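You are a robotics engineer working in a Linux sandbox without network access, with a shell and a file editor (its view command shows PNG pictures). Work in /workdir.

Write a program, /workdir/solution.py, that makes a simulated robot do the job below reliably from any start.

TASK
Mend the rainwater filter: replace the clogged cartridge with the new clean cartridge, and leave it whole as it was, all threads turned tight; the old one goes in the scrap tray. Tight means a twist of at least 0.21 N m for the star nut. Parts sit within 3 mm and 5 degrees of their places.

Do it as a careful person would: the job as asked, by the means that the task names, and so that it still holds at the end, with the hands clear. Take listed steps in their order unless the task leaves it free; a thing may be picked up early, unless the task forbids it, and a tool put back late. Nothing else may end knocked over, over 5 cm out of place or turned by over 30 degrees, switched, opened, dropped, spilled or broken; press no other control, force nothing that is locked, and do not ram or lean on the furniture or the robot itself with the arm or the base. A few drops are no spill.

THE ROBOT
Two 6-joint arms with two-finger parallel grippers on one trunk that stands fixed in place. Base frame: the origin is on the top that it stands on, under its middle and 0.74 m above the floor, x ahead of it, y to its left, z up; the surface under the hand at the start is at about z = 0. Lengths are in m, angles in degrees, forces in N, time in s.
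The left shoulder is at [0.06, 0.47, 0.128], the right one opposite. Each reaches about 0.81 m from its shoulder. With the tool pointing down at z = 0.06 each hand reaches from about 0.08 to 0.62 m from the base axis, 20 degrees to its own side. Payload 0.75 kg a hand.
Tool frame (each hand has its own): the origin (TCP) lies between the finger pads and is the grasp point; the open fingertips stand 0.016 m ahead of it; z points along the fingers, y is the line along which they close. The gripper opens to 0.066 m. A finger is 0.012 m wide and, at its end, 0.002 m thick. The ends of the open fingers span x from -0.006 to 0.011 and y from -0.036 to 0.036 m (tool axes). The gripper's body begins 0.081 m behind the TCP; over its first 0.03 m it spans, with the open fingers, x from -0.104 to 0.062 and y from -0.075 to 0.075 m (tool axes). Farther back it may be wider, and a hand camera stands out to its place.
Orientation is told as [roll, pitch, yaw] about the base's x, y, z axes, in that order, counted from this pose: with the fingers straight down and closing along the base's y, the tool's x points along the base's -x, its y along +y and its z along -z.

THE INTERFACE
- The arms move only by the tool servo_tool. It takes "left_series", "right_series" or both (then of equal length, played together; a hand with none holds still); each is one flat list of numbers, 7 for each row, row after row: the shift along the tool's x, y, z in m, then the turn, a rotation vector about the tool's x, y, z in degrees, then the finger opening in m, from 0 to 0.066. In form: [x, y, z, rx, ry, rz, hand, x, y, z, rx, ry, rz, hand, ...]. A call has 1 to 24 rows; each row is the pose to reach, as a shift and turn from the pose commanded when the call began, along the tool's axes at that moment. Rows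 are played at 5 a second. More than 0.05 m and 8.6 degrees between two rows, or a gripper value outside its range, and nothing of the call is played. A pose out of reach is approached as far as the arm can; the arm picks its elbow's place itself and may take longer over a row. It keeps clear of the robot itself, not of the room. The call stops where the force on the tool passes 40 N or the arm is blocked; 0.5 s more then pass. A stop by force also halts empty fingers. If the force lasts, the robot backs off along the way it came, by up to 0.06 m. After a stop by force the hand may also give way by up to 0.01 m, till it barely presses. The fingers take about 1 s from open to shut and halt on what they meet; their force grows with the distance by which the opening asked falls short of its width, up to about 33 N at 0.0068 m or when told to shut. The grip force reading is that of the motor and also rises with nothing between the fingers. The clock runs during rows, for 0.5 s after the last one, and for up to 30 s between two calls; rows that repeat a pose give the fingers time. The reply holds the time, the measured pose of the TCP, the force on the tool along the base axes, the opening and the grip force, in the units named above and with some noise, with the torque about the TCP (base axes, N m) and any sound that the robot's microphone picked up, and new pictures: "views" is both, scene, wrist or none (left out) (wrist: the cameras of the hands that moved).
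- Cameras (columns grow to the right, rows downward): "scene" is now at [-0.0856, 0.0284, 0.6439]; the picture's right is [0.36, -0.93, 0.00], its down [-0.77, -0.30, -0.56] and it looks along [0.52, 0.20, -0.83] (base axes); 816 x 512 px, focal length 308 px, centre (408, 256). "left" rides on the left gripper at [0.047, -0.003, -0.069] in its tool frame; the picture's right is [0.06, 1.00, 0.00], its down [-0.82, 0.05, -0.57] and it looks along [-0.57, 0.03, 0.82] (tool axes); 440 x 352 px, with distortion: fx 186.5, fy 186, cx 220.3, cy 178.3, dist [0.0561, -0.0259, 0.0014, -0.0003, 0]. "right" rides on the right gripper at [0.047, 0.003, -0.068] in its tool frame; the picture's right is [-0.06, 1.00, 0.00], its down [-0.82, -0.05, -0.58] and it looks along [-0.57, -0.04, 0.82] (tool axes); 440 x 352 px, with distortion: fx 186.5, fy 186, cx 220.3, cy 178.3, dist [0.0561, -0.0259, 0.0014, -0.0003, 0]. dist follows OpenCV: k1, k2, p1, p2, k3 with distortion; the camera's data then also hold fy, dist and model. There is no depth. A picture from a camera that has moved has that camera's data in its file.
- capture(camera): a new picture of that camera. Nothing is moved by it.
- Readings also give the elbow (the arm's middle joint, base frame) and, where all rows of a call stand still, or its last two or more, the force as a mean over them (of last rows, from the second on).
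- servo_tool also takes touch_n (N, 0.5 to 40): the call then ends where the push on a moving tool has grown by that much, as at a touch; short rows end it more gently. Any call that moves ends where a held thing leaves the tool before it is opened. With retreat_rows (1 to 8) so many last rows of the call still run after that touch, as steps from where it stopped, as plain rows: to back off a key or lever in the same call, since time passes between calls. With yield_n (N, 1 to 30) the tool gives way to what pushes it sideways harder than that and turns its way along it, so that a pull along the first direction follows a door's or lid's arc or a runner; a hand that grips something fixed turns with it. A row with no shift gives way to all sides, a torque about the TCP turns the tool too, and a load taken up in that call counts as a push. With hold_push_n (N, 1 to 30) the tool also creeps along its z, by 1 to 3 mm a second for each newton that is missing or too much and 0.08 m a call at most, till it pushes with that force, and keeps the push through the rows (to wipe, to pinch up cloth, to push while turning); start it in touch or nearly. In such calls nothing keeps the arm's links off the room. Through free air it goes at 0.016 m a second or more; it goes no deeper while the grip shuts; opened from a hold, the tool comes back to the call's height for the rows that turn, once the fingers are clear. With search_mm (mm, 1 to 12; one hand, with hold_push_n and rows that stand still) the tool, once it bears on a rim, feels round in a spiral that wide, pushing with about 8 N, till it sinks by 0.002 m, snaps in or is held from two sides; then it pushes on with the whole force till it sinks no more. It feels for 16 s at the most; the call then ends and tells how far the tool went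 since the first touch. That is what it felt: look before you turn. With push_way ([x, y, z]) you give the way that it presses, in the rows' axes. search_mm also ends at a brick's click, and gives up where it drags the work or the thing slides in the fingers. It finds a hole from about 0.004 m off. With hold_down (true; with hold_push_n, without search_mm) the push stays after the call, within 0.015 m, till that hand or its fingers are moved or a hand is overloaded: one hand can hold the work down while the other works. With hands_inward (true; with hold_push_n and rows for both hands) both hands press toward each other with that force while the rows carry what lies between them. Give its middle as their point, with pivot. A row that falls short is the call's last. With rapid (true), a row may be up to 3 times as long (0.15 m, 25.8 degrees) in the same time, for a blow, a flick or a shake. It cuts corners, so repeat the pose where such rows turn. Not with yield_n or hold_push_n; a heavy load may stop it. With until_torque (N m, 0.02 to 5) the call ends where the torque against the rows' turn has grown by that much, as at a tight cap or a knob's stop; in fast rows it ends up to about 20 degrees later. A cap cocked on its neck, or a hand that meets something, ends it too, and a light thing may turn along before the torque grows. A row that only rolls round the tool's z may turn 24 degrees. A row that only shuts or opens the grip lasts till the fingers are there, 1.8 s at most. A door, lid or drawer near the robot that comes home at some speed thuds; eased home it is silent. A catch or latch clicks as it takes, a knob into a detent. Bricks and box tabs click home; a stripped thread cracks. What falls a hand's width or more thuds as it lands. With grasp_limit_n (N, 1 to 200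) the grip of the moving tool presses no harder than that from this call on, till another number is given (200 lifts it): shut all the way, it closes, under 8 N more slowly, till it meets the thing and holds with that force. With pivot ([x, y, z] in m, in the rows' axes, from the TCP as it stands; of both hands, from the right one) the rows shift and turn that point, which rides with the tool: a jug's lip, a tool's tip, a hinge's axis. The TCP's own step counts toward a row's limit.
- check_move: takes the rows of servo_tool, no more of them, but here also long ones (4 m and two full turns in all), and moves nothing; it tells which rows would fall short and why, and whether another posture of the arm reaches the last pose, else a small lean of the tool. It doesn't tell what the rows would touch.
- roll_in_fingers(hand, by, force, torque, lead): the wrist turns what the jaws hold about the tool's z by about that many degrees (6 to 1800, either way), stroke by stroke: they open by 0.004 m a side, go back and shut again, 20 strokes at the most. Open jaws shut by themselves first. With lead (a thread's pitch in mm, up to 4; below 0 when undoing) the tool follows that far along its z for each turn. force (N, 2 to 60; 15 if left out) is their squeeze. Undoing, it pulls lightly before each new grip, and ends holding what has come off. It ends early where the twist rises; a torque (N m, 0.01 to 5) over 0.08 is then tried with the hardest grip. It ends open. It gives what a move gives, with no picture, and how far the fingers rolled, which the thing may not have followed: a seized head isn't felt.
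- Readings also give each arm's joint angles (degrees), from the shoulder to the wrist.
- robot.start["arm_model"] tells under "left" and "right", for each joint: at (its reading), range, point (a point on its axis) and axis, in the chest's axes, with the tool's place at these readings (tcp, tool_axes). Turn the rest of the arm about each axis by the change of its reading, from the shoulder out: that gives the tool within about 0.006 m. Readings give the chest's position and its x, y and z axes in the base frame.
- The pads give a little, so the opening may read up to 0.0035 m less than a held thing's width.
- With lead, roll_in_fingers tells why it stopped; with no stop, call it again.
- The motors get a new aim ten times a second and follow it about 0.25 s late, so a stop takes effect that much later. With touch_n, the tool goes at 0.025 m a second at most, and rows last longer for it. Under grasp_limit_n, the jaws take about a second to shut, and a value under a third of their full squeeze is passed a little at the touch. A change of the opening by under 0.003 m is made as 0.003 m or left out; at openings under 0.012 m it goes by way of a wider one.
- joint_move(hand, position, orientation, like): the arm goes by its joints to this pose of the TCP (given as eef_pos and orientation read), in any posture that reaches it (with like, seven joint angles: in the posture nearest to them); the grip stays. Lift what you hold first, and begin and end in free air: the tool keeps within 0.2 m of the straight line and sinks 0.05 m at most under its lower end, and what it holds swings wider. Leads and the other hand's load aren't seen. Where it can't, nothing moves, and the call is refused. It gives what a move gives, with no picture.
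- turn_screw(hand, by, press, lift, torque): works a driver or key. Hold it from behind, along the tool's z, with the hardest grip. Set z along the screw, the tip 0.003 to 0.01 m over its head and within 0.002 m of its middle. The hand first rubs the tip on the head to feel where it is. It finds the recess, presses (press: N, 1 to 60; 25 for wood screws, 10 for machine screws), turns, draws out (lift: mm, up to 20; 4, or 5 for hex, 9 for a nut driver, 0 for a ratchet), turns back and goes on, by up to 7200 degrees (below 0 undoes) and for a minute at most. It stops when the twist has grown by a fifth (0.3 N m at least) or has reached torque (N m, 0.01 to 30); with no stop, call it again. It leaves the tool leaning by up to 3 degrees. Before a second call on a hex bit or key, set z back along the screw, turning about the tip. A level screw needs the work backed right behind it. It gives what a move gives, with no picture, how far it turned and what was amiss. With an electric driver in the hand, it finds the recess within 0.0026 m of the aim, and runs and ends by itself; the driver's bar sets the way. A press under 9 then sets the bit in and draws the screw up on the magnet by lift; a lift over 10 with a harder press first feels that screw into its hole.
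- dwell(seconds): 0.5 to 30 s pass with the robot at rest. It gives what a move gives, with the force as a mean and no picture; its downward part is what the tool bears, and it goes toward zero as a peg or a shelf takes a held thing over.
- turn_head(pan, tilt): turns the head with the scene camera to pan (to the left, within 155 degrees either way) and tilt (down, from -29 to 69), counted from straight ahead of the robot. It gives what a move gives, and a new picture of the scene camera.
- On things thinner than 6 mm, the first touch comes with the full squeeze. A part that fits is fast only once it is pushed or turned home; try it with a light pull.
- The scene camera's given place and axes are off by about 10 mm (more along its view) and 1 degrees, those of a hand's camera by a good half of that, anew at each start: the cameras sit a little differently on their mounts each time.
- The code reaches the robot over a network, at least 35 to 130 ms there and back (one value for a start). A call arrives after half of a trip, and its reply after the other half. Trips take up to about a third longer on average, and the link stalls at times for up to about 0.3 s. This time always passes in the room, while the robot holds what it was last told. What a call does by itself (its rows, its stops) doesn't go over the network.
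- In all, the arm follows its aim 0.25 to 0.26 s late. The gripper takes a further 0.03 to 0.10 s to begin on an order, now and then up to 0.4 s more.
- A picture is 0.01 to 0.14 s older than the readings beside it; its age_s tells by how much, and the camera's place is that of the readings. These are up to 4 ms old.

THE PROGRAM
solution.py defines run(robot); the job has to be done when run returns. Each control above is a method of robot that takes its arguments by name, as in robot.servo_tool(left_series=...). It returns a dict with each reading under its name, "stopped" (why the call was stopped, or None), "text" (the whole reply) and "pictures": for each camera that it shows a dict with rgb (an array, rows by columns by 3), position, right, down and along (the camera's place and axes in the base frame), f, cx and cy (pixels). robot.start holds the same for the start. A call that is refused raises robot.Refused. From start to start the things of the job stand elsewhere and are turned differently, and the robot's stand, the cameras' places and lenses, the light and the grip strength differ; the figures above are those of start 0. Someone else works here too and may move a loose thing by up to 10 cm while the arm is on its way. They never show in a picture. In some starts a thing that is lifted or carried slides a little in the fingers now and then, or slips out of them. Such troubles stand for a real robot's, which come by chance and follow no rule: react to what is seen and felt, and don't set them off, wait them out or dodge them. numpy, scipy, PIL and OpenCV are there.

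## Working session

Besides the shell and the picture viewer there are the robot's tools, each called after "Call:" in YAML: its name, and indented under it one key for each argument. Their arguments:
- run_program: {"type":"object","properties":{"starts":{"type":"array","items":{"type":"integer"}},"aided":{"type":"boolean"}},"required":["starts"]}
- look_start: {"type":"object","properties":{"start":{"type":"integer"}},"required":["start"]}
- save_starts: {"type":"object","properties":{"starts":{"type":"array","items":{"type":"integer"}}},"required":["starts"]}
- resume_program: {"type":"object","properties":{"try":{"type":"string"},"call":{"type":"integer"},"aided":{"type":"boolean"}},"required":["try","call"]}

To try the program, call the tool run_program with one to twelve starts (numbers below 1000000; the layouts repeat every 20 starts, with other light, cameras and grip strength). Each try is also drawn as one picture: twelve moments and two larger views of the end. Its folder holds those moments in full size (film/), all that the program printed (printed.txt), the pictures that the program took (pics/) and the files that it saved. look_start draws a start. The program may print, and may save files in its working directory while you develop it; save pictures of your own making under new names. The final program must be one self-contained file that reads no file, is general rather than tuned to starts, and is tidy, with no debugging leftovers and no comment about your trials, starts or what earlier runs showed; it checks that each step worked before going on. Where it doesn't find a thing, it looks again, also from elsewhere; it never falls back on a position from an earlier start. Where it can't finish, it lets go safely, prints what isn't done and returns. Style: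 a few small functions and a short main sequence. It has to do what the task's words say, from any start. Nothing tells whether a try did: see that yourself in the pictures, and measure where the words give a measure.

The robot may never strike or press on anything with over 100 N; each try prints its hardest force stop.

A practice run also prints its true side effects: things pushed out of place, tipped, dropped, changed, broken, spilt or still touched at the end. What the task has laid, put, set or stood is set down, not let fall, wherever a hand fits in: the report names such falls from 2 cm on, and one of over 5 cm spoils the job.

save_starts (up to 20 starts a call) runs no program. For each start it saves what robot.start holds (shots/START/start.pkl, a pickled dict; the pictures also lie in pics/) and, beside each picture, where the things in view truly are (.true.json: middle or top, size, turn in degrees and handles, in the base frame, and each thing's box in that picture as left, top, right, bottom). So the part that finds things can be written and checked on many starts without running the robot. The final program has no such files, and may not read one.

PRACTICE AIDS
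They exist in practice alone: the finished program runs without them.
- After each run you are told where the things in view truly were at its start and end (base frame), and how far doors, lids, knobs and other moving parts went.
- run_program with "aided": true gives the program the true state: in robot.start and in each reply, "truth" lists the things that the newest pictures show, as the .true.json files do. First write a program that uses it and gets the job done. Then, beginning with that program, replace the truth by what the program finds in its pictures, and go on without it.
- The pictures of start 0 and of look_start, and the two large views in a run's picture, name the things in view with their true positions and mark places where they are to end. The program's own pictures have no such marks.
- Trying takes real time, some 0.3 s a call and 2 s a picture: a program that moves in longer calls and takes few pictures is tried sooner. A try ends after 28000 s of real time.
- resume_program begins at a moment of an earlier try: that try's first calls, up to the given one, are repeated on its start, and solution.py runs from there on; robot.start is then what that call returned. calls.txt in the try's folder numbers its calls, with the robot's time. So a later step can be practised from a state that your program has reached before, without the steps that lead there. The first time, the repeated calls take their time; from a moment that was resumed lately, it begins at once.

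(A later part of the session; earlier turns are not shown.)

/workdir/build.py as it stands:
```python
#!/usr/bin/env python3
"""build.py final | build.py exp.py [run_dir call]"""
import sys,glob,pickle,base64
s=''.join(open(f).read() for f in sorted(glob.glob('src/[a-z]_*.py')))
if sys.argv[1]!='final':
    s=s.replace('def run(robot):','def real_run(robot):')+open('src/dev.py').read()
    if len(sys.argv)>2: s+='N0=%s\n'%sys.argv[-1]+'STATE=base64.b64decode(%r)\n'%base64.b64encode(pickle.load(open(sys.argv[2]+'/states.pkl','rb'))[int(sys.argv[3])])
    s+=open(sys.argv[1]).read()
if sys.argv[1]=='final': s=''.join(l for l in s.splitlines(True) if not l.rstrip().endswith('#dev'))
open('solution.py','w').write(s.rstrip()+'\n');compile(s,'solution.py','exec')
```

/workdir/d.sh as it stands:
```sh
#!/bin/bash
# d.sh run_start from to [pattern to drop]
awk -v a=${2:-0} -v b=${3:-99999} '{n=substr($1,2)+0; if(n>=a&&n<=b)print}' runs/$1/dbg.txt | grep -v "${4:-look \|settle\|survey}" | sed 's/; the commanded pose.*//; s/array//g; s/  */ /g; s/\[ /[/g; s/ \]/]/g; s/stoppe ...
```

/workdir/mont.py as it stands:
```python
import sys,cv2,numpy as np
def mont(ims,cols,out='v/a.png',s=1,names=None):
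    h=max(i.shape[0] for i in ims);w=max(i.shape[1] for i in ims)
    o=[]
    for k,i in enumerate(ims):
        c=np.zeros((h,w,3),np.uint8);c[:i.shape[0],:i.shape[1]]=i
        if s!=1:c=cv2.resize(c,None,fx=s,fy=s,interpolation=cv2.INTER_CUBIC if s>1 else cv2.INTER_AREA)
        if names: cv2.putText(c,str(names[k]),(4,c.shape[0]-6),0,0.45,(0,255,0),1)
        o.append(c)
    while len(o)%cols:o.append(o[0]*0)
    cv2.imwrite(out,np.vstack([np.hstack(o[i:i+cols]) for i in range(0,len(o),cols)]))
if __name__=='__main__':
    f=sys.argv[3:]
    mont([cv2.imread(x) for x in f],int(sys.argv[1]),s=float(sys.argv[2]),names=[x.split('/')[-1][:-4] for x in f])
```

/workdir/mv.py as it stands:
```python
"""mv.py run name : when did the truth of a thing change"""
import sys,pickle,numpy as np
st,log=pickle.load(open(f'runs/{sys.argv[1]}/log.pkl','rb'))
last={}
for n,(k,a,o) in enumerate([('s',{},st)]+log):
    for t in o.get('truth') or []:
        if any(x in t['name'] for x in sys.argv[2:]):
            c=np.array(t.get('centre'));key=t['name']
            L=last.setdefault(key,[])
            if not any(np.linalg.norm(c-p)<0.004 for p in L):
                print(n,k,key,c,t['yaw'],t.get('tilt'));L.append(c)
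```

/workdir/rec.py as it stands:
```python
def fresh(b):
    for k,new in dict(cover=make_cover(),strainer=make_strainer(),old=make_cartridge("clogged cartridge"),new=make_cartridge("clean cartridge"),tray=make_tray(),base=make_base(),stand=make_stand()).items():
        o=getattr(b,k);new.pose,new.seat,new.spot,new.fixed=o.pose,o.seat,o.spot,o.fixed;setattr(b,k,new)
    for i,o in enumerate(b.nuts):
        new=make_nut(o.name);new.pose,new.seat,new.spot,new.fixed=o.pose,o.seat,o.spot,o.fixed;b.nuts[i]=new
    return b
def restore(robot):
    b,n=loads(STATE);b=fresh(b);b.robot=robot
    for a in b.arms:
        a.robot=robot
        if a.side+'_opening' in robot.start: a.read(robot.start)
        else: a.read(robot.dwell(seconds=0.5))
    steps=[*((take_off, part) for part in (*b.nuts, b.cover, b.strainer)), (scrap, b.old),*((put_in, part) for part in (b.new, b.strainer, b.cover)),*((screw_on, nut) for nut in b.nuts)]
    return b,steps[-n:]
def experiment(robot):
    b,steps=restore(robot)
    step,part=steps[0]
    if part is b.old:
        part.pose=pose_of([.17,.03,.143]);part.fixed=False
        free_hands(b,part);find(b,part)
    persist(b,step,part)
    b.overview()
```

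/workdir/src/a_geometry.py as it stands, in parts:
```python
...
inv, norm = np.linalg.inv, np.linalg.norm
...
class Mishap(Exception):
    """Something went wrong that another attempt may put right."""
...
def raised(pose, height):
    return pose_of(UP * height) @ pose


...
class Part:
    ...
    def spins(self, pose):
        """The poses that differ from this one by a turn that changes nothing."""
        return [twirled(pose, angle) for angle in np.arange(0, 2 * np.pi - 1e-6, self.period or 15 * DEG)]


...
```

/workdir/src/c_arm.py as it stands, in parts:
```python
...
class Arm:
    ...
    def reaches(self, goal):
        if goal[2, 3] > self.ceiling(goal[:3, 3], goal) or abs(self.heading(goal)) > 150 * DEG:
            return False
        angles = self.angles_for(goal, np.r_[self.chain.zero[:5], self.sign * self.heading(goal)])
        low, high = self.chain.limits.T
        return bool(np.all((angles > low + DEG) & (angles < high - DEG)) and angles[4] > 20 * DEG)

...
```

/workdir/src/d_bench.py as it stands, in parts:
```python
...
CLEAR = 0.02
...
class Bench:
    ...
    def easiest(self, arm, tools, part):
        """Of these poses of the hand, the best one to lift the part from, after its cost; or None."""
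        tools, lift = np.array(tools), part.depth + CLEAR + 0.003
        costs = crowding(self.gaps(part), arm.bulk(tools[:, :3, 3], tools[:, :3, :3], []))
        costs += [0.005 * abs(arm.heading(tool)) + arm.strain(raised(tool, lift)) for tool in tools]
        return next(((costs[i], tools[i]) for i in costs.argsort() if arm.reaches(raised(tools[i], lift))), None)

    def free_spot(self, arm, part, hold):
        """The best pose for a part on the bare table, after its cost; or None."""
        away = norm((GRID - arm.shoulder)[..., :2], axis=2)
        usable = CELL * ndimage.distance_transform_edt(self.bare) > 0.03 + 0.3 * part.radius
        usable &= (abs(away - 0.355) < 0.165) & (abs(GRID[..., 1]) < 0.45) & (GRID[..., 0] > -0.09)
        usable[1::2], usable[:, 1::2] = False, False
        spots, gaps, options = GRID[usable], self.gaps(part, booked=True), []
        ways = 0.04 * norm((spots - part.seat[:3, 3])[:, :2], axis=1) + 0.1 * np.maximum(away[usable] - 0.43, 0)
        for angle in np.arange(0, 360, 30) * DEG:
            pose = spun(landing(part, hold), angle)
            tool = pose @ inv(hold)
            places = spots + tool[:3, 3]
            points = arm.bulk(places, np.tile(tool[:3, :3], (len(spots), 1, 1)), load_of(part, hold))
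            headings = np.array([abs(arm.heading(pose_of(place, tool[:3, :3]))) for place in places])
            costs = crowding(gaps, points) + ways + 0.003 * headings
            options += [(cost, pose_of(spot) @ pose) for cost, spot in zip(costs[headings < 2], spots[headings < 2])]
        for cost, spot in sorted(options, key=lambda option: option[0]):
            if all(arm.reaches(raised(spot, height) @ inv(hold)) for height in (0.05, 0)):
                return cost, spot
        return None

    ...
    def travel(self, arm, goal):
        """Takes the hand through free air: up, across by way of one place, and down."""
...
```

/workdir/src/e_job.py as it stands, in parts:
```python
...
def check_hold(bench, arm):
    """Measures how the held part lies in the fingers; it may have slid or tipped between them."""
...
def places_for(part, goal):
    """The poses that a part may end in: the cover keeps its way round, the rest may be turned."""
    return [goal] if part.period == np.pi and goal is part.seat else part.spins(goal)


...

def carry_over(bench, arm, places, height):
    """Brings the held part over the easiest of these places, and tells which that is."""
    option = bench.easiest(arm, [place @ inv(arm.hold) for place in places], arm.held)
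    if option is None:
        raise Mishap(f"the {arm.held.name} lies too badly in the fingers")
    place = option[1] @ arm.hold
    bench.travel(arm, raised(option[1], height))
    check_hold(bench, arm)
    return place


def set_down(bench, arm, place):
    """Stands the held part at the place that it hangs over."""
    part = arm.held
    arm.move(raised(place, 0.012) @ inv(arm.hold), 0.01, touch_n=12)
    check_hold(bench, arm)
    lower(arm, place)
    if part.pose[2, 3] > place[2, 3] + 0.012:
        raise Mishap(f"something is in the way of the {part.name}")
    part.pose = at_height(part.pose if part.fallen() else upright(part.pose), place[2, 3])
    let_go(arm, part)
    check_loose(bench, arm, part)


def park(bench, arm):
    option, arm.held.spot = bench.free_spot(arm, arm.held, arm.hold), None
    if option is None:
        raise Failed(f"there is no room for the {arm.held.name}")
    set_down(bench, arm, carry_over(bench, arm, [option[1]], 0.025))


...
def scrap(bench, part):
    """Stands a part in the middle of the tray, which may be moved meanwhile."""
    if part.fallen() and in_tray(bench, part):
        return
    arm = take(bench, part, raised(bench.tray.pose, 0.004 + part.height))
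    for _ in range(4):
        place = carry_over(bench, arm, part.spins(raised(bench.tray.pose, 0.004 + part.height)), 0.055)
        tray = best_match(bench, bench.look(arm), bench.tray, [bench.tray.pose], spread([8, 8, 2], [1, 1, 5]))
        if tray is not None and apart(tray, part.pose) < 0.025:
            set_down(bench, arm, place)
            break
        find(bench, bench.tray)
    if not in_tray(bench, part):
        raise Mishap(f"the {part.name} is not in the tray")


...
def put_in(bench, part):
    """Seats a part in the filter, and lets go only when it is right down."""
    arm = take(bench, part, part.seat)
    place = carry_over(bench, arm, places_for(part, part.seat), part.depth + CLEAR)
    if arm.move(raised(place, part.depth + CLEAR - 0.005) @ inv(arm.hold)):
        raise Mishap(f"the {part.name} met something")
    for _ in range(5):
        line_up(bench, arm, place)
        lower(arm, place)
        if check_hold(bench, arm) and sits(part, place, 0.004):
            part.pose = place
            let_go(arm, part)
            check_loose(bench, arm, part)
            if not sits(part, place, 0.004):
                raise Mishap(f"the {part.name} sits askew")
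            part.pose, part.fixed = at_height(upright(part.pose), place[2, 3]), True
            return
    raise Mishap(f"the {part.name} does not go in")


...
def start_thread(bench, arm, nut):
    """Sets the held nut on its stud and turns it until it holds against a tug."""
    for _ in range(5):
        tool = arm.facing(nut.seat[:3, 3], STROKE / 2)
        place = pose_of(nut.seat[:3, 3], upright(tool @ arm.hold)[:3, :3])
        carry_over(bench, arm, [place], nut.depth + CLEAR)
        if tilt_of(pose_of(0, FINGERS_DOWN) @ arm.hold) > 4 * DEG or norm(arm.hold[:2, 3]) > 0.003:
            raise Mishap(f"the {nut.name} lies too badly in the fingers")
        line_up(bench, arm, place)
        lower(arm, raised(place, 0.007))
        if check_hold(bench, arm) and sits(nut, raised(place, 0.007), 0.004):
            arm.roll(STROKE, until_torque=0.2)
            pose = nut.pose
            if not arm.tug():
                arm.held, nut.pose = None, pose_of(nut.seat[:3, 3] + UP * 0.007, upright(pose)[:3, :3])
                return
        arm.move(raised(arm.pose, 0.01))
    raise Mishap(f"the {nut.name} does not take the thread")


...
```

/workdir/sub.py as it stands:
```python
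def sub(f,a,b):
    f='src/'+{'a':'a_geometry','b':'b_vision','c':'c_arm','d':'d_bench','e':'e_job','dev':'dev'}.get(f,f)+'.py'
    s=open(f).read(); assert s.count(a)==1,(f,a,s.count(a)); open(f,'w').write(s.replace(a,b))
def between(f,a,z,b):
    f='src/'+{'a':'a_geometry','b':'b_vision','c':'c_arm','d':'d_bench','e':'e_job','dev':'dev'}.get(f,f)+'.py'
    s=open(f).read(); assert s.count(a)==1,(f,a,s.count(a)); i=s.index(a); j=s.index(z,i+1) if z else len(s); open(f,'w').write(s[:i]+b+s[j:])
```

View /workdir/v/a.png

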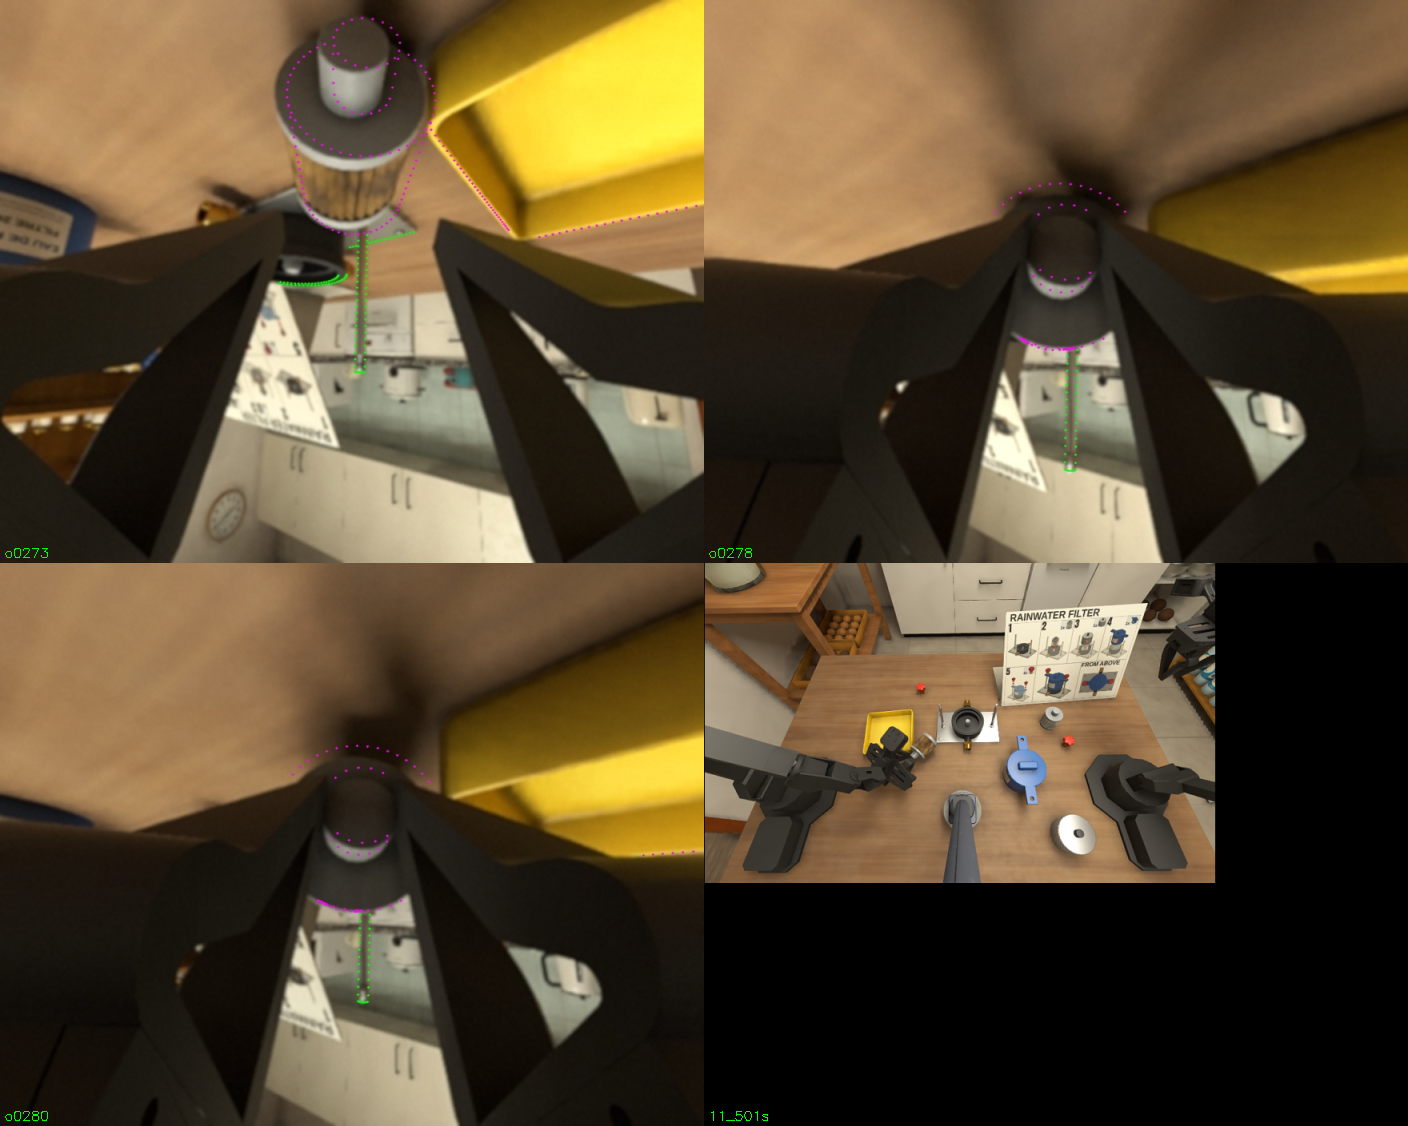

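```bash
cd /workdir && python - <<'EOF'
from sub import *
sub('d','''            if all(arm.reaches(raised(spot, height) @ inv(hold)) for height in (0.05, 0)):''','''            if all(arm.reaches(raised(spot, height) @ inv(hold)) for height in (0.06, 0)):''')
between('e','def carry_over(bench, arm, places, height):','def set_down','''def easiest_place(bench, arm, places):
    option = bench.easiest(arm, [place @ inv(arm.hold) for place in places], arm.held)
    if option is None:
        raise Mishap(f"the {arm.held.name} lies too badly in the fingers")
    return option[1] @ arm.hold


def carry_over(bench, arm, place, height):
    bench.travel(arm, raised(place, height) @ inv(arm.hold))
    check_hold(bench, arm)


''')
sub('e','''    set_down(bench, arm, carry_over(bench, arm, [option[1]], 0.025))''','''    carry_over(bench, arm, option[1], 0.025)
    set_down(bench, arm, option[1])''')
sub('e','''        place = carry_over(bench, arm, part.spins(raised(bench.tray.pose, 0.004 + part.height)), 0.055)
''','''        place = easiest_place(bench, arm, part.spins(raised(bench.tray.pose, 0.004 + part.height)))
        carry_over(bench, arm, place, 0.055)
''')
sub('e','''    place = carry_over(bench, arm, places_for(part, part.seat), part.depth + CLEAR)
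''','''    place = easiest_place(bench, arm, places_for(part, part.seat))
    carry_over(bench, arm, place, part.depth + CLEAR)
''')
sub('e','''        carry_over(bench, arm, [place], nut.depth + CLEAR)''','''        carry_over(bench, arm, place, nut.depth + CLEAR)''')
EOF
./build.py rec.py runs/016_start4 246 263
```

```text
(no output)
```

Call:
resume_program:
  try: "016_start4"
  call: 263
  aided: true

```text
start 4: the program ran to its end; ended at 560 s after 57 calls; force stops 0; side effects: none; picture: runs/018_start4/film.png
truly, at the start (base frame, m): clean cartridge middle [0.283, -0.297, 0.039], turned 180.0 degrees; filter cover middle [0.27, -0.02, 0.095], turned -90.0 degrees; star nut middle [0.27, 0.062, 0.143], turned -90.0 degrees; star nut middle [0.27, -0.102, 0.143], turned -90.0 degrees; scrap top [0.241, 0.234, 0.004], turned -85.0 degrees; leaflet middle [0.463, -0.346, 0.133], turned -86.0 degrees; scrap tray middle [0.241, 0.234, 0.018], turned -85.0 degrees
truly, at the end (base frame, m): clean cartridge middle [0.283, -0.297, 0.039], turned 180.0 degrees; leaf strainer middle [-0.058, -0.274, 0.04], turned -29.0 degrees; filter cover middle [0.102, -0.176, 0.049], turned 0.0 degrees; star nut middle [0.421, 0.147, 0.019], turned 53.0 degrees; star nut middle [0.2, -0.334, 0.019], turned 21.0 degrees; clogged cartridge middle [0.241, 0.236, 0.043], turned 26.0 degrees; scrap top [0.242, 0.235, 0.004], turned -85.0 degrees; leaflet middle [0.463, -0.346, 0.133], turned -86.0 degrees; scrap tray middle [0.242, 0.235, 0.018], turned -85.0 degrees
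the clogged cartridge had to be put within reach, upright; trying again
```

```bash
cd /workdir && ./d.sh 018_start4 280 400 'look \|settle\|survey\|grip \|merit\|seek' | cut -c1-200; python mont.py 4 0.42 $(ls runs/018_start4/o0*.jpg | sed -n 3,6p) $(ls runs/018_start4/film/* | sed -n 5,8p)
```

```text
[280 498.6] hold clogged cartridge (([2.06, -1.32, -0.29, 0.1 , 0.94, 0.67]), ([135.76, 140.89, 49.54]), np.float64(88.66898377700929)) [([0.171, 0.122, 0.049], 53.0, 90)]
[280 498.6] travel left [136.83 139.7 56.14] [110. 150.] [59.69 233.36 102.58] [78.59 123.78 123.78] 0
[285 507.4] hold clogged cartridge (([-0.03, -0.47, -1.42, -0.21, -0.19, 0.16]), ([60.17, 237.78, 102.48]), np.float64(0.7223762844628828)) [([0.064, 0.243, 0.062], -8.0, 2)]
[287 508.9] hold clogged cartridge (([-0.1 , 0.09, 0.11, -0.49, -0.13, 0.11]), ([59.87, 239.11, 91.01]), np.float64(0.5742838148861744)) [([0.064, 0.244, 0.051], -8.0, 1)]
[288 508.9] >  ['row 7 (left hand): touch
[288 511.2] lower 0.537 [-0.1, -1.1, -0.7]
[291 514.4] standing clogged cartridge (([0.27, 1.71, -0.55, 0.99, -0.13, 3.68]), ([60.83, 242.55, 78.45]), ([-0. , -0.02, 1.])) [([0.064, 0.248, 0.039], -8.0, 0)]
[291 514.4] MISHAP the clogged cartridge had to be put within reach, upright [([0.064, 0.248, 0.039], -8.0, 0)]
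[293 517.1] travel left [60.04 233.8 175.92] [140.07 331.94] [220.09 430.09 318.] [175.92 175.92 318.] 0
[296 524.2] travel left [218.31 433.1 317.82] [139.57 337.82] [60.83 242.55 123.45] [317.82 124.74 124.32] 0
[299 530.8] standing clogged cartridge (([0.06, -0.68, -0.55, -1.42, 0.38, 11.9]), ([60.89, 241.86, 77.91]), ([0.01, 0.01, 1.])) [([0.064, 0.248, 0.039], -8.0, 0)]
[305 539.7] hold clogged cartridge (([0.18, 0.47, 1.09, -0.19, -0.17, -0.01]), ([62.13, 242.34, 79.]), np.float64(0.6744212215037775)) [([0.066, 0.248, 0.039], -8.0, 0)]
[307 542.0] hold clogged cartridge (([-0.02, 0.17, -0.01, -0.23, -0.02, -0.11]), ([63.16, 244.24, 100.25]), np.float64(1.0845162670675315)) [([0.066, 0.25, 0.061], -8.0, 0)]
[307 542.0] travel left [63.01 243.68 99.37] [80. 240.] [237.91 230.65 137.11] [99.37 133.4 137.11] 0
[310 546.1] hold clogged cartridge (([0.14, -0.37, -0.12, 0.3 , 0.11, -0.07]), ([237.6 , 230.75, 138.06]), np.float64(0.4918420276345982)) [([0.241, 0.236, 0.099], 26.0, 1)]
[313 549.1] hold clogged cartridge (([-0.02, -0.14, 0.25, 0.22, 0.08, 0.04]), ([239.56, 229.13, 96.]), np.float64(0.3908141657122208)) [([0.243, 0.234, 0.056], 26.0, 1)]
[314 549.1] >  ['row 7 (left hand): touch
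[314 551.4] lower -0.238 [1.1, -0.6, -0.6]
[317 554.3] standing clogged cartridge (([-0.18, 0.37, 0.51, 0.42, -0.1 , 4.13]), ([237.66, 231.62, 83.51]), ([-0. , -0.01, 1.])) [([0.241, 0.236, 0.043], 26.0, 0)]
[317 554.3] travel left [237.82 231.4 132.73] [228.96 330.74] [220.09 430.09 318.] [132.73 132.73 318.] 0
```

View /workdir/v/a.png

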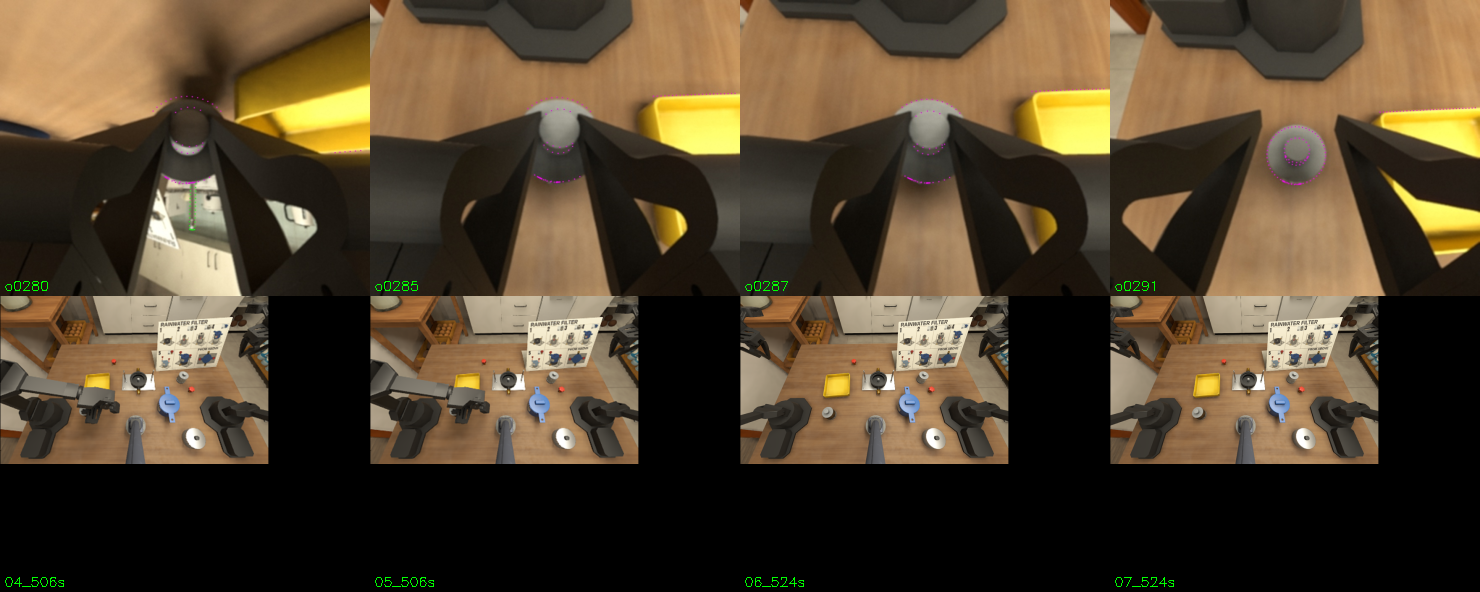

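```bash
cd /workdir && ./build.py rec.py runs/016_start6 486
```

```text
(no output)
```

Call:
resume_program:
  try: "016_start6"
  call: 486
  aided: true

```text
start 6: the program ran to its end; ended at 1099 s after 146 calls; force stops 0; side effects: none; picture: runs/019_start6/film.png
truly, at the start (base frame, m): clean cartridge middle [0.182, -0.273, 0.039], turned -100.0 degrees; filter cover middle [0.17, -0.07, 0.095], turned -90.0 degrees; star nut middle [0.17, 0.012, 0.143], turned -90.0 degrees; star nut middle [0.17, -0.152, 0.143], turned -90.0 degrees; scrap top [0.137, 0.18, 0.004], turned -112.0 degrees; leaflet middle [0.383, -0.295, 0.133], turned -81.0 degrees
truly, at the end (base frame, m): filter cover middle [0.169, -0.07, 0.096], turned -90.0 degrees; star nut middle [0.17, 0.012, 0.143], turned -37.0 degrees; star nut middle [0.17, -0.152, 0.145], turned 108.0 degrees; clogged cartridge middle [0.139, 0.178, 0.043], turned -52.0 degrees; leaflet middle [0.464, -0.275, 0.133], turned -77.0 degrees; scrap tray middle [0.137, 0.18, 0.018], turned -112.0 degrees
the right nut is not where it was; trying again
the right nut had to be put within reach, upright; trying again
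```

```bash
cd /workdir && ./d.sh 019_start6 0 560 'look \|settle\|survey\|merit\|seek \(cl\|st\|co\)' | cut -c1-200 | head -50; ./build.py rec.py runs/016_start8 459
```

```text
[486 0] travel left [163.35 6.47 203.38] [191.77 218.23] [220.19 429.99 317.9] [203.38 203.38 317.9] 0
[489 861.4] seek right nut 0.207 0.0818 [0.15 0.1 0.17 0.21]
[489 861.4] grip right nut right 0 0.0172 0.0535
[489 861.4] travel right [218.69 -432.9 318.81] [80. -300.] [61.33 -281.85 78.33] [318.81 204.34 94.01] 0
[493 870.1] seek right nut 0 0.0727 [0. 0. 0. 0.]
[493 870.1] standing right nut None [([0.17, 0.012, 0.142], -41.0, 0), ([0.215, -0.328, 0.013], 97.0, 73)]
[493 870.1] MISHAP the right nut is not where it was [([0.17, 0.012, 0.142], -41.0, 0), ([0.215, -0.328, 0.013], 97.0, 73)]
[495 873.0] travel right [60.44 -281.85 122.97] [80. -300.] [220.01 -430.01 317.9] [122.97 204.02 317.9] 0
[498 881.1] seek right nut 0.698 0.00564 [0.15 0.12 0.17 0.19 0.66 0.62 0.7 0.67 0.1 0.1 0.15 0. 0.15 0.2 0.2 0.25]
[498 881.1] found right nut [207.31 -324.74 32.98] [0. 0. 1.] [([0.17, 0.012, 0.142], -41.0, 0), ([0.215, -0.328, 0.013], 97.0, 73)]
[499 882.8] seek right nut 0.766 0.00703 [0.77 0.7 0.62 0.7 0.73 0.7 0.7 0.65 0.51 0.41 0.63 0.44]
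[499 882.8] grip right nut right 0 0.0756 0.0535
[499 882.8] travel right [217.8 -430.91 318.22] [200. -330.] [207.31 -324.74 77.98] [318.22 244.79 194.01] 0
[504 893.5] seek right nut 0.946 71.8 [0.22 0.25 0.12 0.23 0.4 0.37 0.25 0.32 0.55 0.59 0.95]
[504 893.5] standing right nut (([13.89, -11.18, -15.29, -102.95, 3.88, -142.27]), ([221.2 , -335.91, 17.68]), ([0.95, 0.01, 0.31])) [([0.17, 0.012, 0.142], -41.0, 0), ([0.215, -0.328, 0.013], 97.0, 7
[504 893.5] grip right nut right -40 0.0934 0.00715
[504 893.5] grip right nut right -30 0.0934 0.00837
[504 893.5] grip right nut right -15 0.0934 0.00941
[504 893.5] grip right nut right 30 0.102 0.00865
[504 893.5] grip right nut right 42 0.102 0.00817
[504 893.5] travel right [206.83 -322.9 77.14] [200. -330.] [225.74 -335.87 90.26] [197.64 289.8 289.8] 0
[510 908.5] seek right nut 1 70.9 [1. 0.62 0.67 0.88]
[510 908.5] standing right nut (([-0.14, -1.11, -0.09, 1.14, -0.87, 0.63]), ([221.06, -337.03, 17.59]), ([0.94, 0.01, 0.33])) [([0.17, 0.012, 0.142], -41.0, 0), ([0.215, -0.328, 0.013], 97.0, 73)]
[511 908.5] >  ['row 6 (right hand): touch
[516 917.3] hold right nut (([0.78, -0.01, 1.17, -1.97, 0.3 , -0.71]), ([221.83, -336.49, 18.77]), np.float64(71.19122621621112)) [([0.17, 0.012, 0.142], -41.0, 0), ([0.215, -0.328, 0.013], 97.0, 74)]
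[518 919.5] hold right nut (([0.21, -0.02, 0.31, -0.37, 0.23, -0.18]), ([222.5 , -336.94, 38.]), np.float64(71.41036409126896)) [([0.17, 0.012, 0.142], -41.0, 0), ([0.215, -0.328, 0.032], 97.0, 74)]
[518 919.5] travel right [226.62 -336.88 41.55] [80. -210.] [19.35 -161.94 63.03] [290.41 290.41 63.03] 0
[522 929.7] hold right nut (([0.41, 1. , 0.26, 0.16, -0.13, 8.9]), ([21.55, -159.62, 58.44]), np.float64(0.3398864653158862)) [([0.17, 0.012, 0.142], -41.0, 0), ([0.029, -0.15, 0.041], -172.0, 1)]
[524 931.3] hold right nut (([-0.07, 0.09, -0.05, -0.14, 0.06, 0.07]), ([18.61, -160.62, 42.98]), np.float64(0.6635704328101972)) [([0.17, 0.012, 0.142], -41.0, 0), ([0.026, -0.151, 0.027], 180.0, 1)]
[525 931.3] >  ['row 5 (right hand): touch
[525 933.3] lower 2.5 [-0.2, 1.2, -1.1]
[526 933.3] >  ['row 3 (right hand): touch
[526 934.5] lower 2.46 [1.4, 2.1, 0.1]
[527 934.5] >  ['row 5 (right hand): touch
[527 936.0] lower 2.54 [1.4, 0.5, -0.9]
[530 939.0] seek right nut 0.911 0.152 [0.91]
[530 939.0] standing right nut (([0.73, 1.18, 0.78, 0.09, -0.12, -2.13]), ([19.99, -157.01, 33.78]), ([-0., -0., 1.])) [([0.17, 0.012, 0.142], -41.0, 0), ([0.027, -0.149, 0.019], 179.0, 0)]
[530 939.0] MISHAP the right nut had to be put within reach, upright [([0.17, 0.012, 0.142], -41.0, 0), ([0.027, -0.149, 0.019], 179.0, 0)]
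[532 941.7] travel right [14.68 -159.83 141.15] [117.35 -294.92] [220.01 -430.01 317.9] [141.15 204. 317.9] 0
[535 947.4] seek right nut 0.596 0.14 [0.56 0.54 0.58 0.6 0.54 0.56 0.58 0.6]
[535 947.4] grip right nut right 0 0.0496 0.045
[535 947.4] travel right [220.13 -430.59 318.35] [80. -240.] [19.99 -157.01 78.78] [318.35 124.86 78.78] 0
[538 956.0] seek right nut 0.865 0.106 [0.83 0.85 0.87]
[538 956.0] standing right nut (([-0.24, -1.27, -0.05, -0.05, 0.02, 1.82]), ([19.76, -158.28, 33.73]), ([-0., -0., 1.])) [([0.17, 0.012, 0.142], -41.0, 0), ([0.027, -0.149, 0.019], 179.0, 0)]
[543 962.7] hold right nut (([-0.24, 0. , -0.65, -0.04, 0.12, -0.53]), ([19.65, -158.51, 33.07]), np.float64(0.018427480450902988)) [([0.17, 0.012, 0.142], -41.0, 0), ([0.027, -0.149, 0.019], 179.0, 0
[545 964.8] hold right nut (([-0.04, -0.06, 0.04, -0.01, 0.06, -0.19]), ([18.45, -159.41, 53.68]), np.float64(0.1799636228120448)) [([0.17, 0.012, 0.142], -41.0, 0), ([0.026, -0.15, 0.04], 179.0, 0)]
[545 964.8] travel right [19.36 -159. 53.92] [50. -180.] [165.04 -160.73 187.23] [53.92 188.23 188.23] 0
[548 968.7] hold right nut (([0.74, 0.15, -2.49, 0. , 0.01, 3.4]), ([165.98, -161.18, 182.29]), np.float64(0.196316213062055)) [([0.17, 0.012, 0.142], -41.0, 0), ([0.171, -0.152, 0.171], 164.0, 0)]
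[550 970.5] hold right nut (([-0.08, -0.02, -0.13, 0.02, -0.07, -0.39]), ([165.15, -159.96, 173.35]), np.float64(0.1040344525822992)) [([0.17, 0.012, 0.142], -41.0, 0), ([0.17, -0.151, 0.162], 160.0, 
[555 977.9] >  ['row 6 (right hand): touch
```

Call:
resume_program:
  try: "016_start8"
  call: 459
  aided: true

```text
start 8: the program ran to its end; ended at 1052 s after 129 calls; force stops 11, the hardest at 59 N; side effects: none; picture: runs/020_start8/film.png
truly, at the start (base frame, m): clean cartridge middle [0.182, -0.143, 0.039], turned -51.0 degrees; filter cover middle [0.32, -0.07, 0.095], turned -90.0 degrees; star nut middle [0.32, 0.012, 0.143], turned -90.0 degrees; star nut middle [0.32, -0.152, 0.143], turned -90.0 degrees; scrap top [0.251, 0.167, 0.004], turned -92.0 degrees; scrap tray middle [0.251, 0.167, 0.018], turned -92.0 degrees; leaflet middle [0.542, -0.256, 0.133], turned -95.0 degrees
truly, at the end (base frame, m): filter cover middle [0.319, -0.069, 0.095], turned -90.0 degrees; star nut middle [0.32, 0.012, 0.143], turned 126.0 degrees; star nut middle [0.296, -0.262, 0.013], turned -162.0 degrees; clogged cartridge middle [0.25, 0.168, 0.043], turned -92.0 degrees; scrap top [0.251, 0.167, 0.004], turned -92.0 degrees; leaflet middle [0.542, -0.256, 0.133], turned -95.0 degrees; scrap tray middle [0.251, 0.167, 0.018], turned -92.0 degrees
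the right nut is not where it was; trying again
the right hand met something on its way; trying again
the right hand met something on its way; trying again
the right hand met something on its way; trying again
the right hand met something on its way; trying again
the right hand met something on its way; trying again
the right hand met something on its way; trying again
the right hand met something on its way; trying again
the right hand met something on its way; trying again
the right hand met something on its way; trying again
the right hand met something on its way; trying again
the right hand met something on its way; trying again
line 1550, in run
    try: experiment(REC)
         ~~~~~~~~~~^^^^^
  File "solution.py", line 1580, in experiment
    persist(b,step,part)
    ~~~~~~~^^^^^^^^^^^^^
  File "solution.py", line 1476, in persist
    raise Failed(str(troubled))
<run_path>.Failed: the right hand met something on its way
```

```bash
cd /workdir && ./d.sh 020_start8 0 530 'look \|settle\|survey\|merit\|seek \(cl\|st\|co\)' | cut -c1-210 | head -50; echo; ./d.sh 019_start6 555 700 'look \|settle\|survey\|merit\|seek \(cl\|st\|co\)' | cut -c1-200 | tail -32; python mv.py 019_start6 leaflet | head
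```

```text
[459 0] travel left [332.19 12.94 201.86] [276.14 221.52] [220.09 430.09 317.9] [201.86 201.86 317.9] 0
[462 795.3] seek right nut 0.6 0.0935 [0.58 0.53 0.55 0.58 0.6 0.53 0.55 0.56]
[462 795.3] grip right nut right 0 0.00247 0.0484
[462 795.3] travel right [219.36 -432.21 321.56] [200. -330.] [-20.46 -220.6 77.98] [321.56 77.98 77.98] 0
[465 801.3] seek right nut 0.617 74.4 [0.12 0.14 0.11 0.15 0.3 0.33 0.5 0.38 0.43 0.56 0.36 0.62 0.62 0.58 0.52 0.58 0.45 0.49 0.47 0.46 0.57 0.52 0.44 0.52]
[465 801.3] standing right nut (([29.82, 49.05, -14.43, -56.92, -48.4 , -15.54]), ([9.36, -171.55, 18.55]), ([-0.5 , 0.82, 0.27])) [([0.32, 0.012, 0.143], 125.0, 0), ([0.001, -0.181, 0.019], -119.0, 179)]
[465 801.3] grip right nut right -40 0.0919 0.00618
[465 801.3] grip right nut right -30 0.0919 0.00625
[465 801.3] grip right nut right -15 0.0919 0.00837
[465 801.3] travel right [-22.82 -223.5 75.4] [-10. -210.] [7.01 -167.69 91.19] [75.4 269.8 269.8] 0
[467 805.2] >  ['right hand out of reach, approached as far as the arm can: row 7 (row 7: joint 5 at its end (1 is at the shoul']
[469 809.3] seek right nut 0.75 177 [0.33 0.41 0.47 0.38 0.6 0.73 0.68 0.75 0.45 0.33 0.53 0.41 0.53 0.48 0.55 0.52 0.41 0.46 0.48 0.45]
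[469 809.3] standing right nut (([2.71, -12.23, -16.12, -111.75, 25.35, -63.8]), ([12.07, -183.78, 2.43]), ([0.03, -0.04, -1.])) [([0.32, 0.012, 0.143], 125.0, 0), ([0.001, -0.18, 0.019], -119.0, 180)]
[469 809.3] grip right nut right -40 0.00813 0.00688
[469 809.3] grip right nut right -30 0.00694 0.0067
[469 809.3] grip right nut right -15 0.00696 0.00702
[469 809.3] grip right nut right 30 0.00549 0.00944
[469 809.3] grip right nut right 42 0.00706 0.00964
[469 809.3] travel right [7.14 -169.01 90.84] [20. -210.] [6.46 -182.24 87.99] [269.95 269.95 87.99] 0
[470 809.3] >  ['right hand out of reach, approached as far as the arm can: row 5 (row 5: joint 5 at its end (1 is at the shoul']
[473 817.1] seek right nut 0.63 178 [0.62 0.6 0.63 0.38 0.59 0.59 0.6 0.59 0.35 0.38 0.38 0.47 0.41 0.45 0.45 0.46 0.42 0.54 0.37 0.45]
[473 817.1] standing right nut (([0.34, 2.13, -1.99, 0.74, -0.27, -1.96]), ([12.41, -181.65, 0.44]), ([0.03, -0.03, -1.])) [([0.32, 0.012, 0.143], 125.0, 0), ([0.001, -0.18, 0.019], -119.0, 180)]
[477 823.9] hold right nut (([0.68, 0.12, 1.03, -0.14, 0.37, 3.05]), ([13.17, -181.21, 1.47]), np.float64(177.7896575539472)) [([0.32, 0.012, 0.143], 125.0, 0), ([0.001, -0.18, 0.019], -119.0, 180)]
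[479 826.3] hold right nut (([0.08, -0.08, 0.4 , -0.02, -0.17, -2.2]), ([13.04, -182.16, 20.66]), np.float64(177.57322411080835)) [([0.32, 0.012, 0.143], 125.0, 0), ([0.001, -0.18, 0.038], -119.0, 180)]
[479 826.3] travel right [6.66 -180.74 36.24] [154.68 -217.34] [302.71 -253.94 50.74] [48.9 49.41 50.74] 0
[483 834.7] hold right nut (([-0.13, -0.35, -0.07, 0.31, -2.8 , 0.23]), ([296.91, -242.17, 40.11]), np.float64(102.22972298834766)) [([0.32, 0.012, 0.143], 125.0, 0), ([0.289, -0.256, 0.045], -171.0, 100)]
[485 836.6] hold right nut (([0.09, -0.64, 0.11, -0.24, -0.28, -0.42]), ([301.84, -240.46, 29.57]), np.float64(102.14632139344829)) [([0.32, 0.012, 0.143], 125.0, 0), ([0.294, -0.254, 0.034], -171.0, 100)]
[486 836.6] >  ['row 9 (right hand): touch
[486 839.9] lower -2.85 [-0.4, 1.0, -0.4]
[489 842.7] seek right nut 0.5 72.9 [0.34 0.3 0.28 0.26 0.32 0.28 0.24 0.3 0.37 0.5 0.32 0.37 0.48 0.39 0.43 0.33 0.35 0.36 0.38 0.34 0.37 0.37 0.39 0.35]
[489 842.7] standing right nut None [([0.32, 0.012, 0.143], 125.0, 0), ([0.296, -0.262, 0.013], -162.0, 73)]
[489 842.7] MISHAP the right nut is not where it was [([0.32, 0.012, 0.143], 125.0, 0), ([0.296, -0.262, 0.013], -162.0, 73)]
[491 846.5] travel right [307.85 -251.58 122.35] [263.88 -340.74] [219.91 -429.91 317.9] [122.35 122.35 317.9] 0
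[494 853.5] seek right nut 0.964 103 [0.7 0.96 0.93]
[494 853.5] found right nut [298.08 -244.2 16.25] [-0.16 0.96 -0.22] [([0.32, 0.012, 0.143], 125.0, 0), ([0.296, -0.262, 0.013], -162.0, 73)]
[495 854.9] grip right nut right -40 0.0948 0.00887
[495 854.9] grip right nut right -30 0.0948 0.00831
[495 854.9] grip right nut right -15 0.0949 0.00772
[495 854.9] grip right nut right 30 0.101 0.0092
[495 854.9] grip right nut right 42 0.101 0.00879
[495 854.9] travel right [217.72 -431.21 319.4] [257.53 -335.48] [297.34 -239.75 89.52] [319.4 149.8 149.8] 0
[498 861.8] >  ['stops so far: 1, the hardest at 55 N', 'row 3 (right hand): the force on the tool passed its limit at 55 N (the readings are from after the']
[498 863.1] MISHAP the right hand met something on its way [([0.32, 0.012, 0.143], 125.0, 0), ([0.296, -0.262, 0.013], -162.0, 73)]
[499 863.1] >  ['stops so far: 1, the hardest at 55 N']
[500 863.9] >  ['stops so far: 1, the hardest at 55 N']
[500 865.7] travel right [300.52 -237.42 162.79] [260.21 -333.66] [219.91 -429.91 317.9] [162.79 162.79 317.9] 0
[501 865.7] >  ['stops so far: 1, the hardest at 55 N']
[502 868.8] >  ['stops so far: 1, the hardest at 55 N']
[503 871.6] >  ['stops so far: 1, the hardest at 55 N']
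[504 872.6] > turn_head ['stops so far: 1, the hardest at 55 N']

[590 1045.7] twist 0.14 0.05 41.7
[591 1046.8] twist 0.16 0.05 34.2
[592 1048.0] twist 0.11 0.05 25.6
[593 1049.1] twist 0.1 0.05 17.8
[594 1050.3] twist 0.22 0.05 10.8
[595 1051.4] twist 0.24 0.05 3.07
[596 1052.6] twist 0.13 0.05 -5.9
[597 1053.8] twist 0.15 0.05 -13.9
[598 1054.9] twist 0.17 0.05 -21.7
[599 1056.1] twist 0.19 0.05 -29.8
[603 1060.5] >  ['row 2 (right hand): the torque grew by the amount asked
[604 1062.7] twist 0.28 0.05 76.9
[605 1063.8] twist 0.06 0.05 67.5
[606 1065.0] twist 0.12 0.05 60
[607 1066.2] twist 0.16 0.05 52
[608 1067.3] twist 0.07 0.05 44
[609 1068.5] twist 0.3 0.05 37.6
[610 1069.7] twist 0.34 0.05 29.4
[611 1070.8] twist 0.14 0.05 20.2
[612 1072.0] twist 0.16 0.05 12.1
[613 1073.1] twist 0.19 0.05 4.57
[614 1074.3] twist 0.18 0.05 -3.41
[615 1075.5] twist 0.36 0.05 -10.2
[619 1079.8] >  ['row 2 (right hand): the torque grew by the amount asked
[620 1081.8] twist 0.34 0.05 103
[621 1083.0] twist 0.17 0.05 94.3
[622 1084.1] twist 0.18 0.05 86.3
[623 1085.3] twist 0.13 0.05 78.3
[624 1086.4] twist 0.29 0.05 71.2
[625 1087.6] twist 0.44 0.05 64
[629 1093.3] standing right nut (([-0.2 , 0.35, -0.46, 0.01, 0.01, 1.78]), ([163.85, -160.49, 159.18]), ([0., -0., 1.])) [([0.17, 0.012, 0.143], -37.0, 1), ([0.17, -0.152, 0.145], 108.0, 0)]
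[629 1093.3] travel right [162.83 -159.72 208.86] [191.42 -294.86] [220.01 -430.01 317.9] [208.86 208.86 317.9] 0
0 s leaflet [ 0.383 -0.295  0.133] -81.0 0
23 servo_tool leaflet [ 0.427 -0.285  0.133] -79.0 0
25 servo_tool leaflet [ 0.446 -0.28   0.133] -78.0 0
26 servo_tool leaflet [ 0.459 -0.277  0.133] -77.0 0
28 servo_tool leaflet [ 0.464 -0.275  0.133] -77.0 0
```

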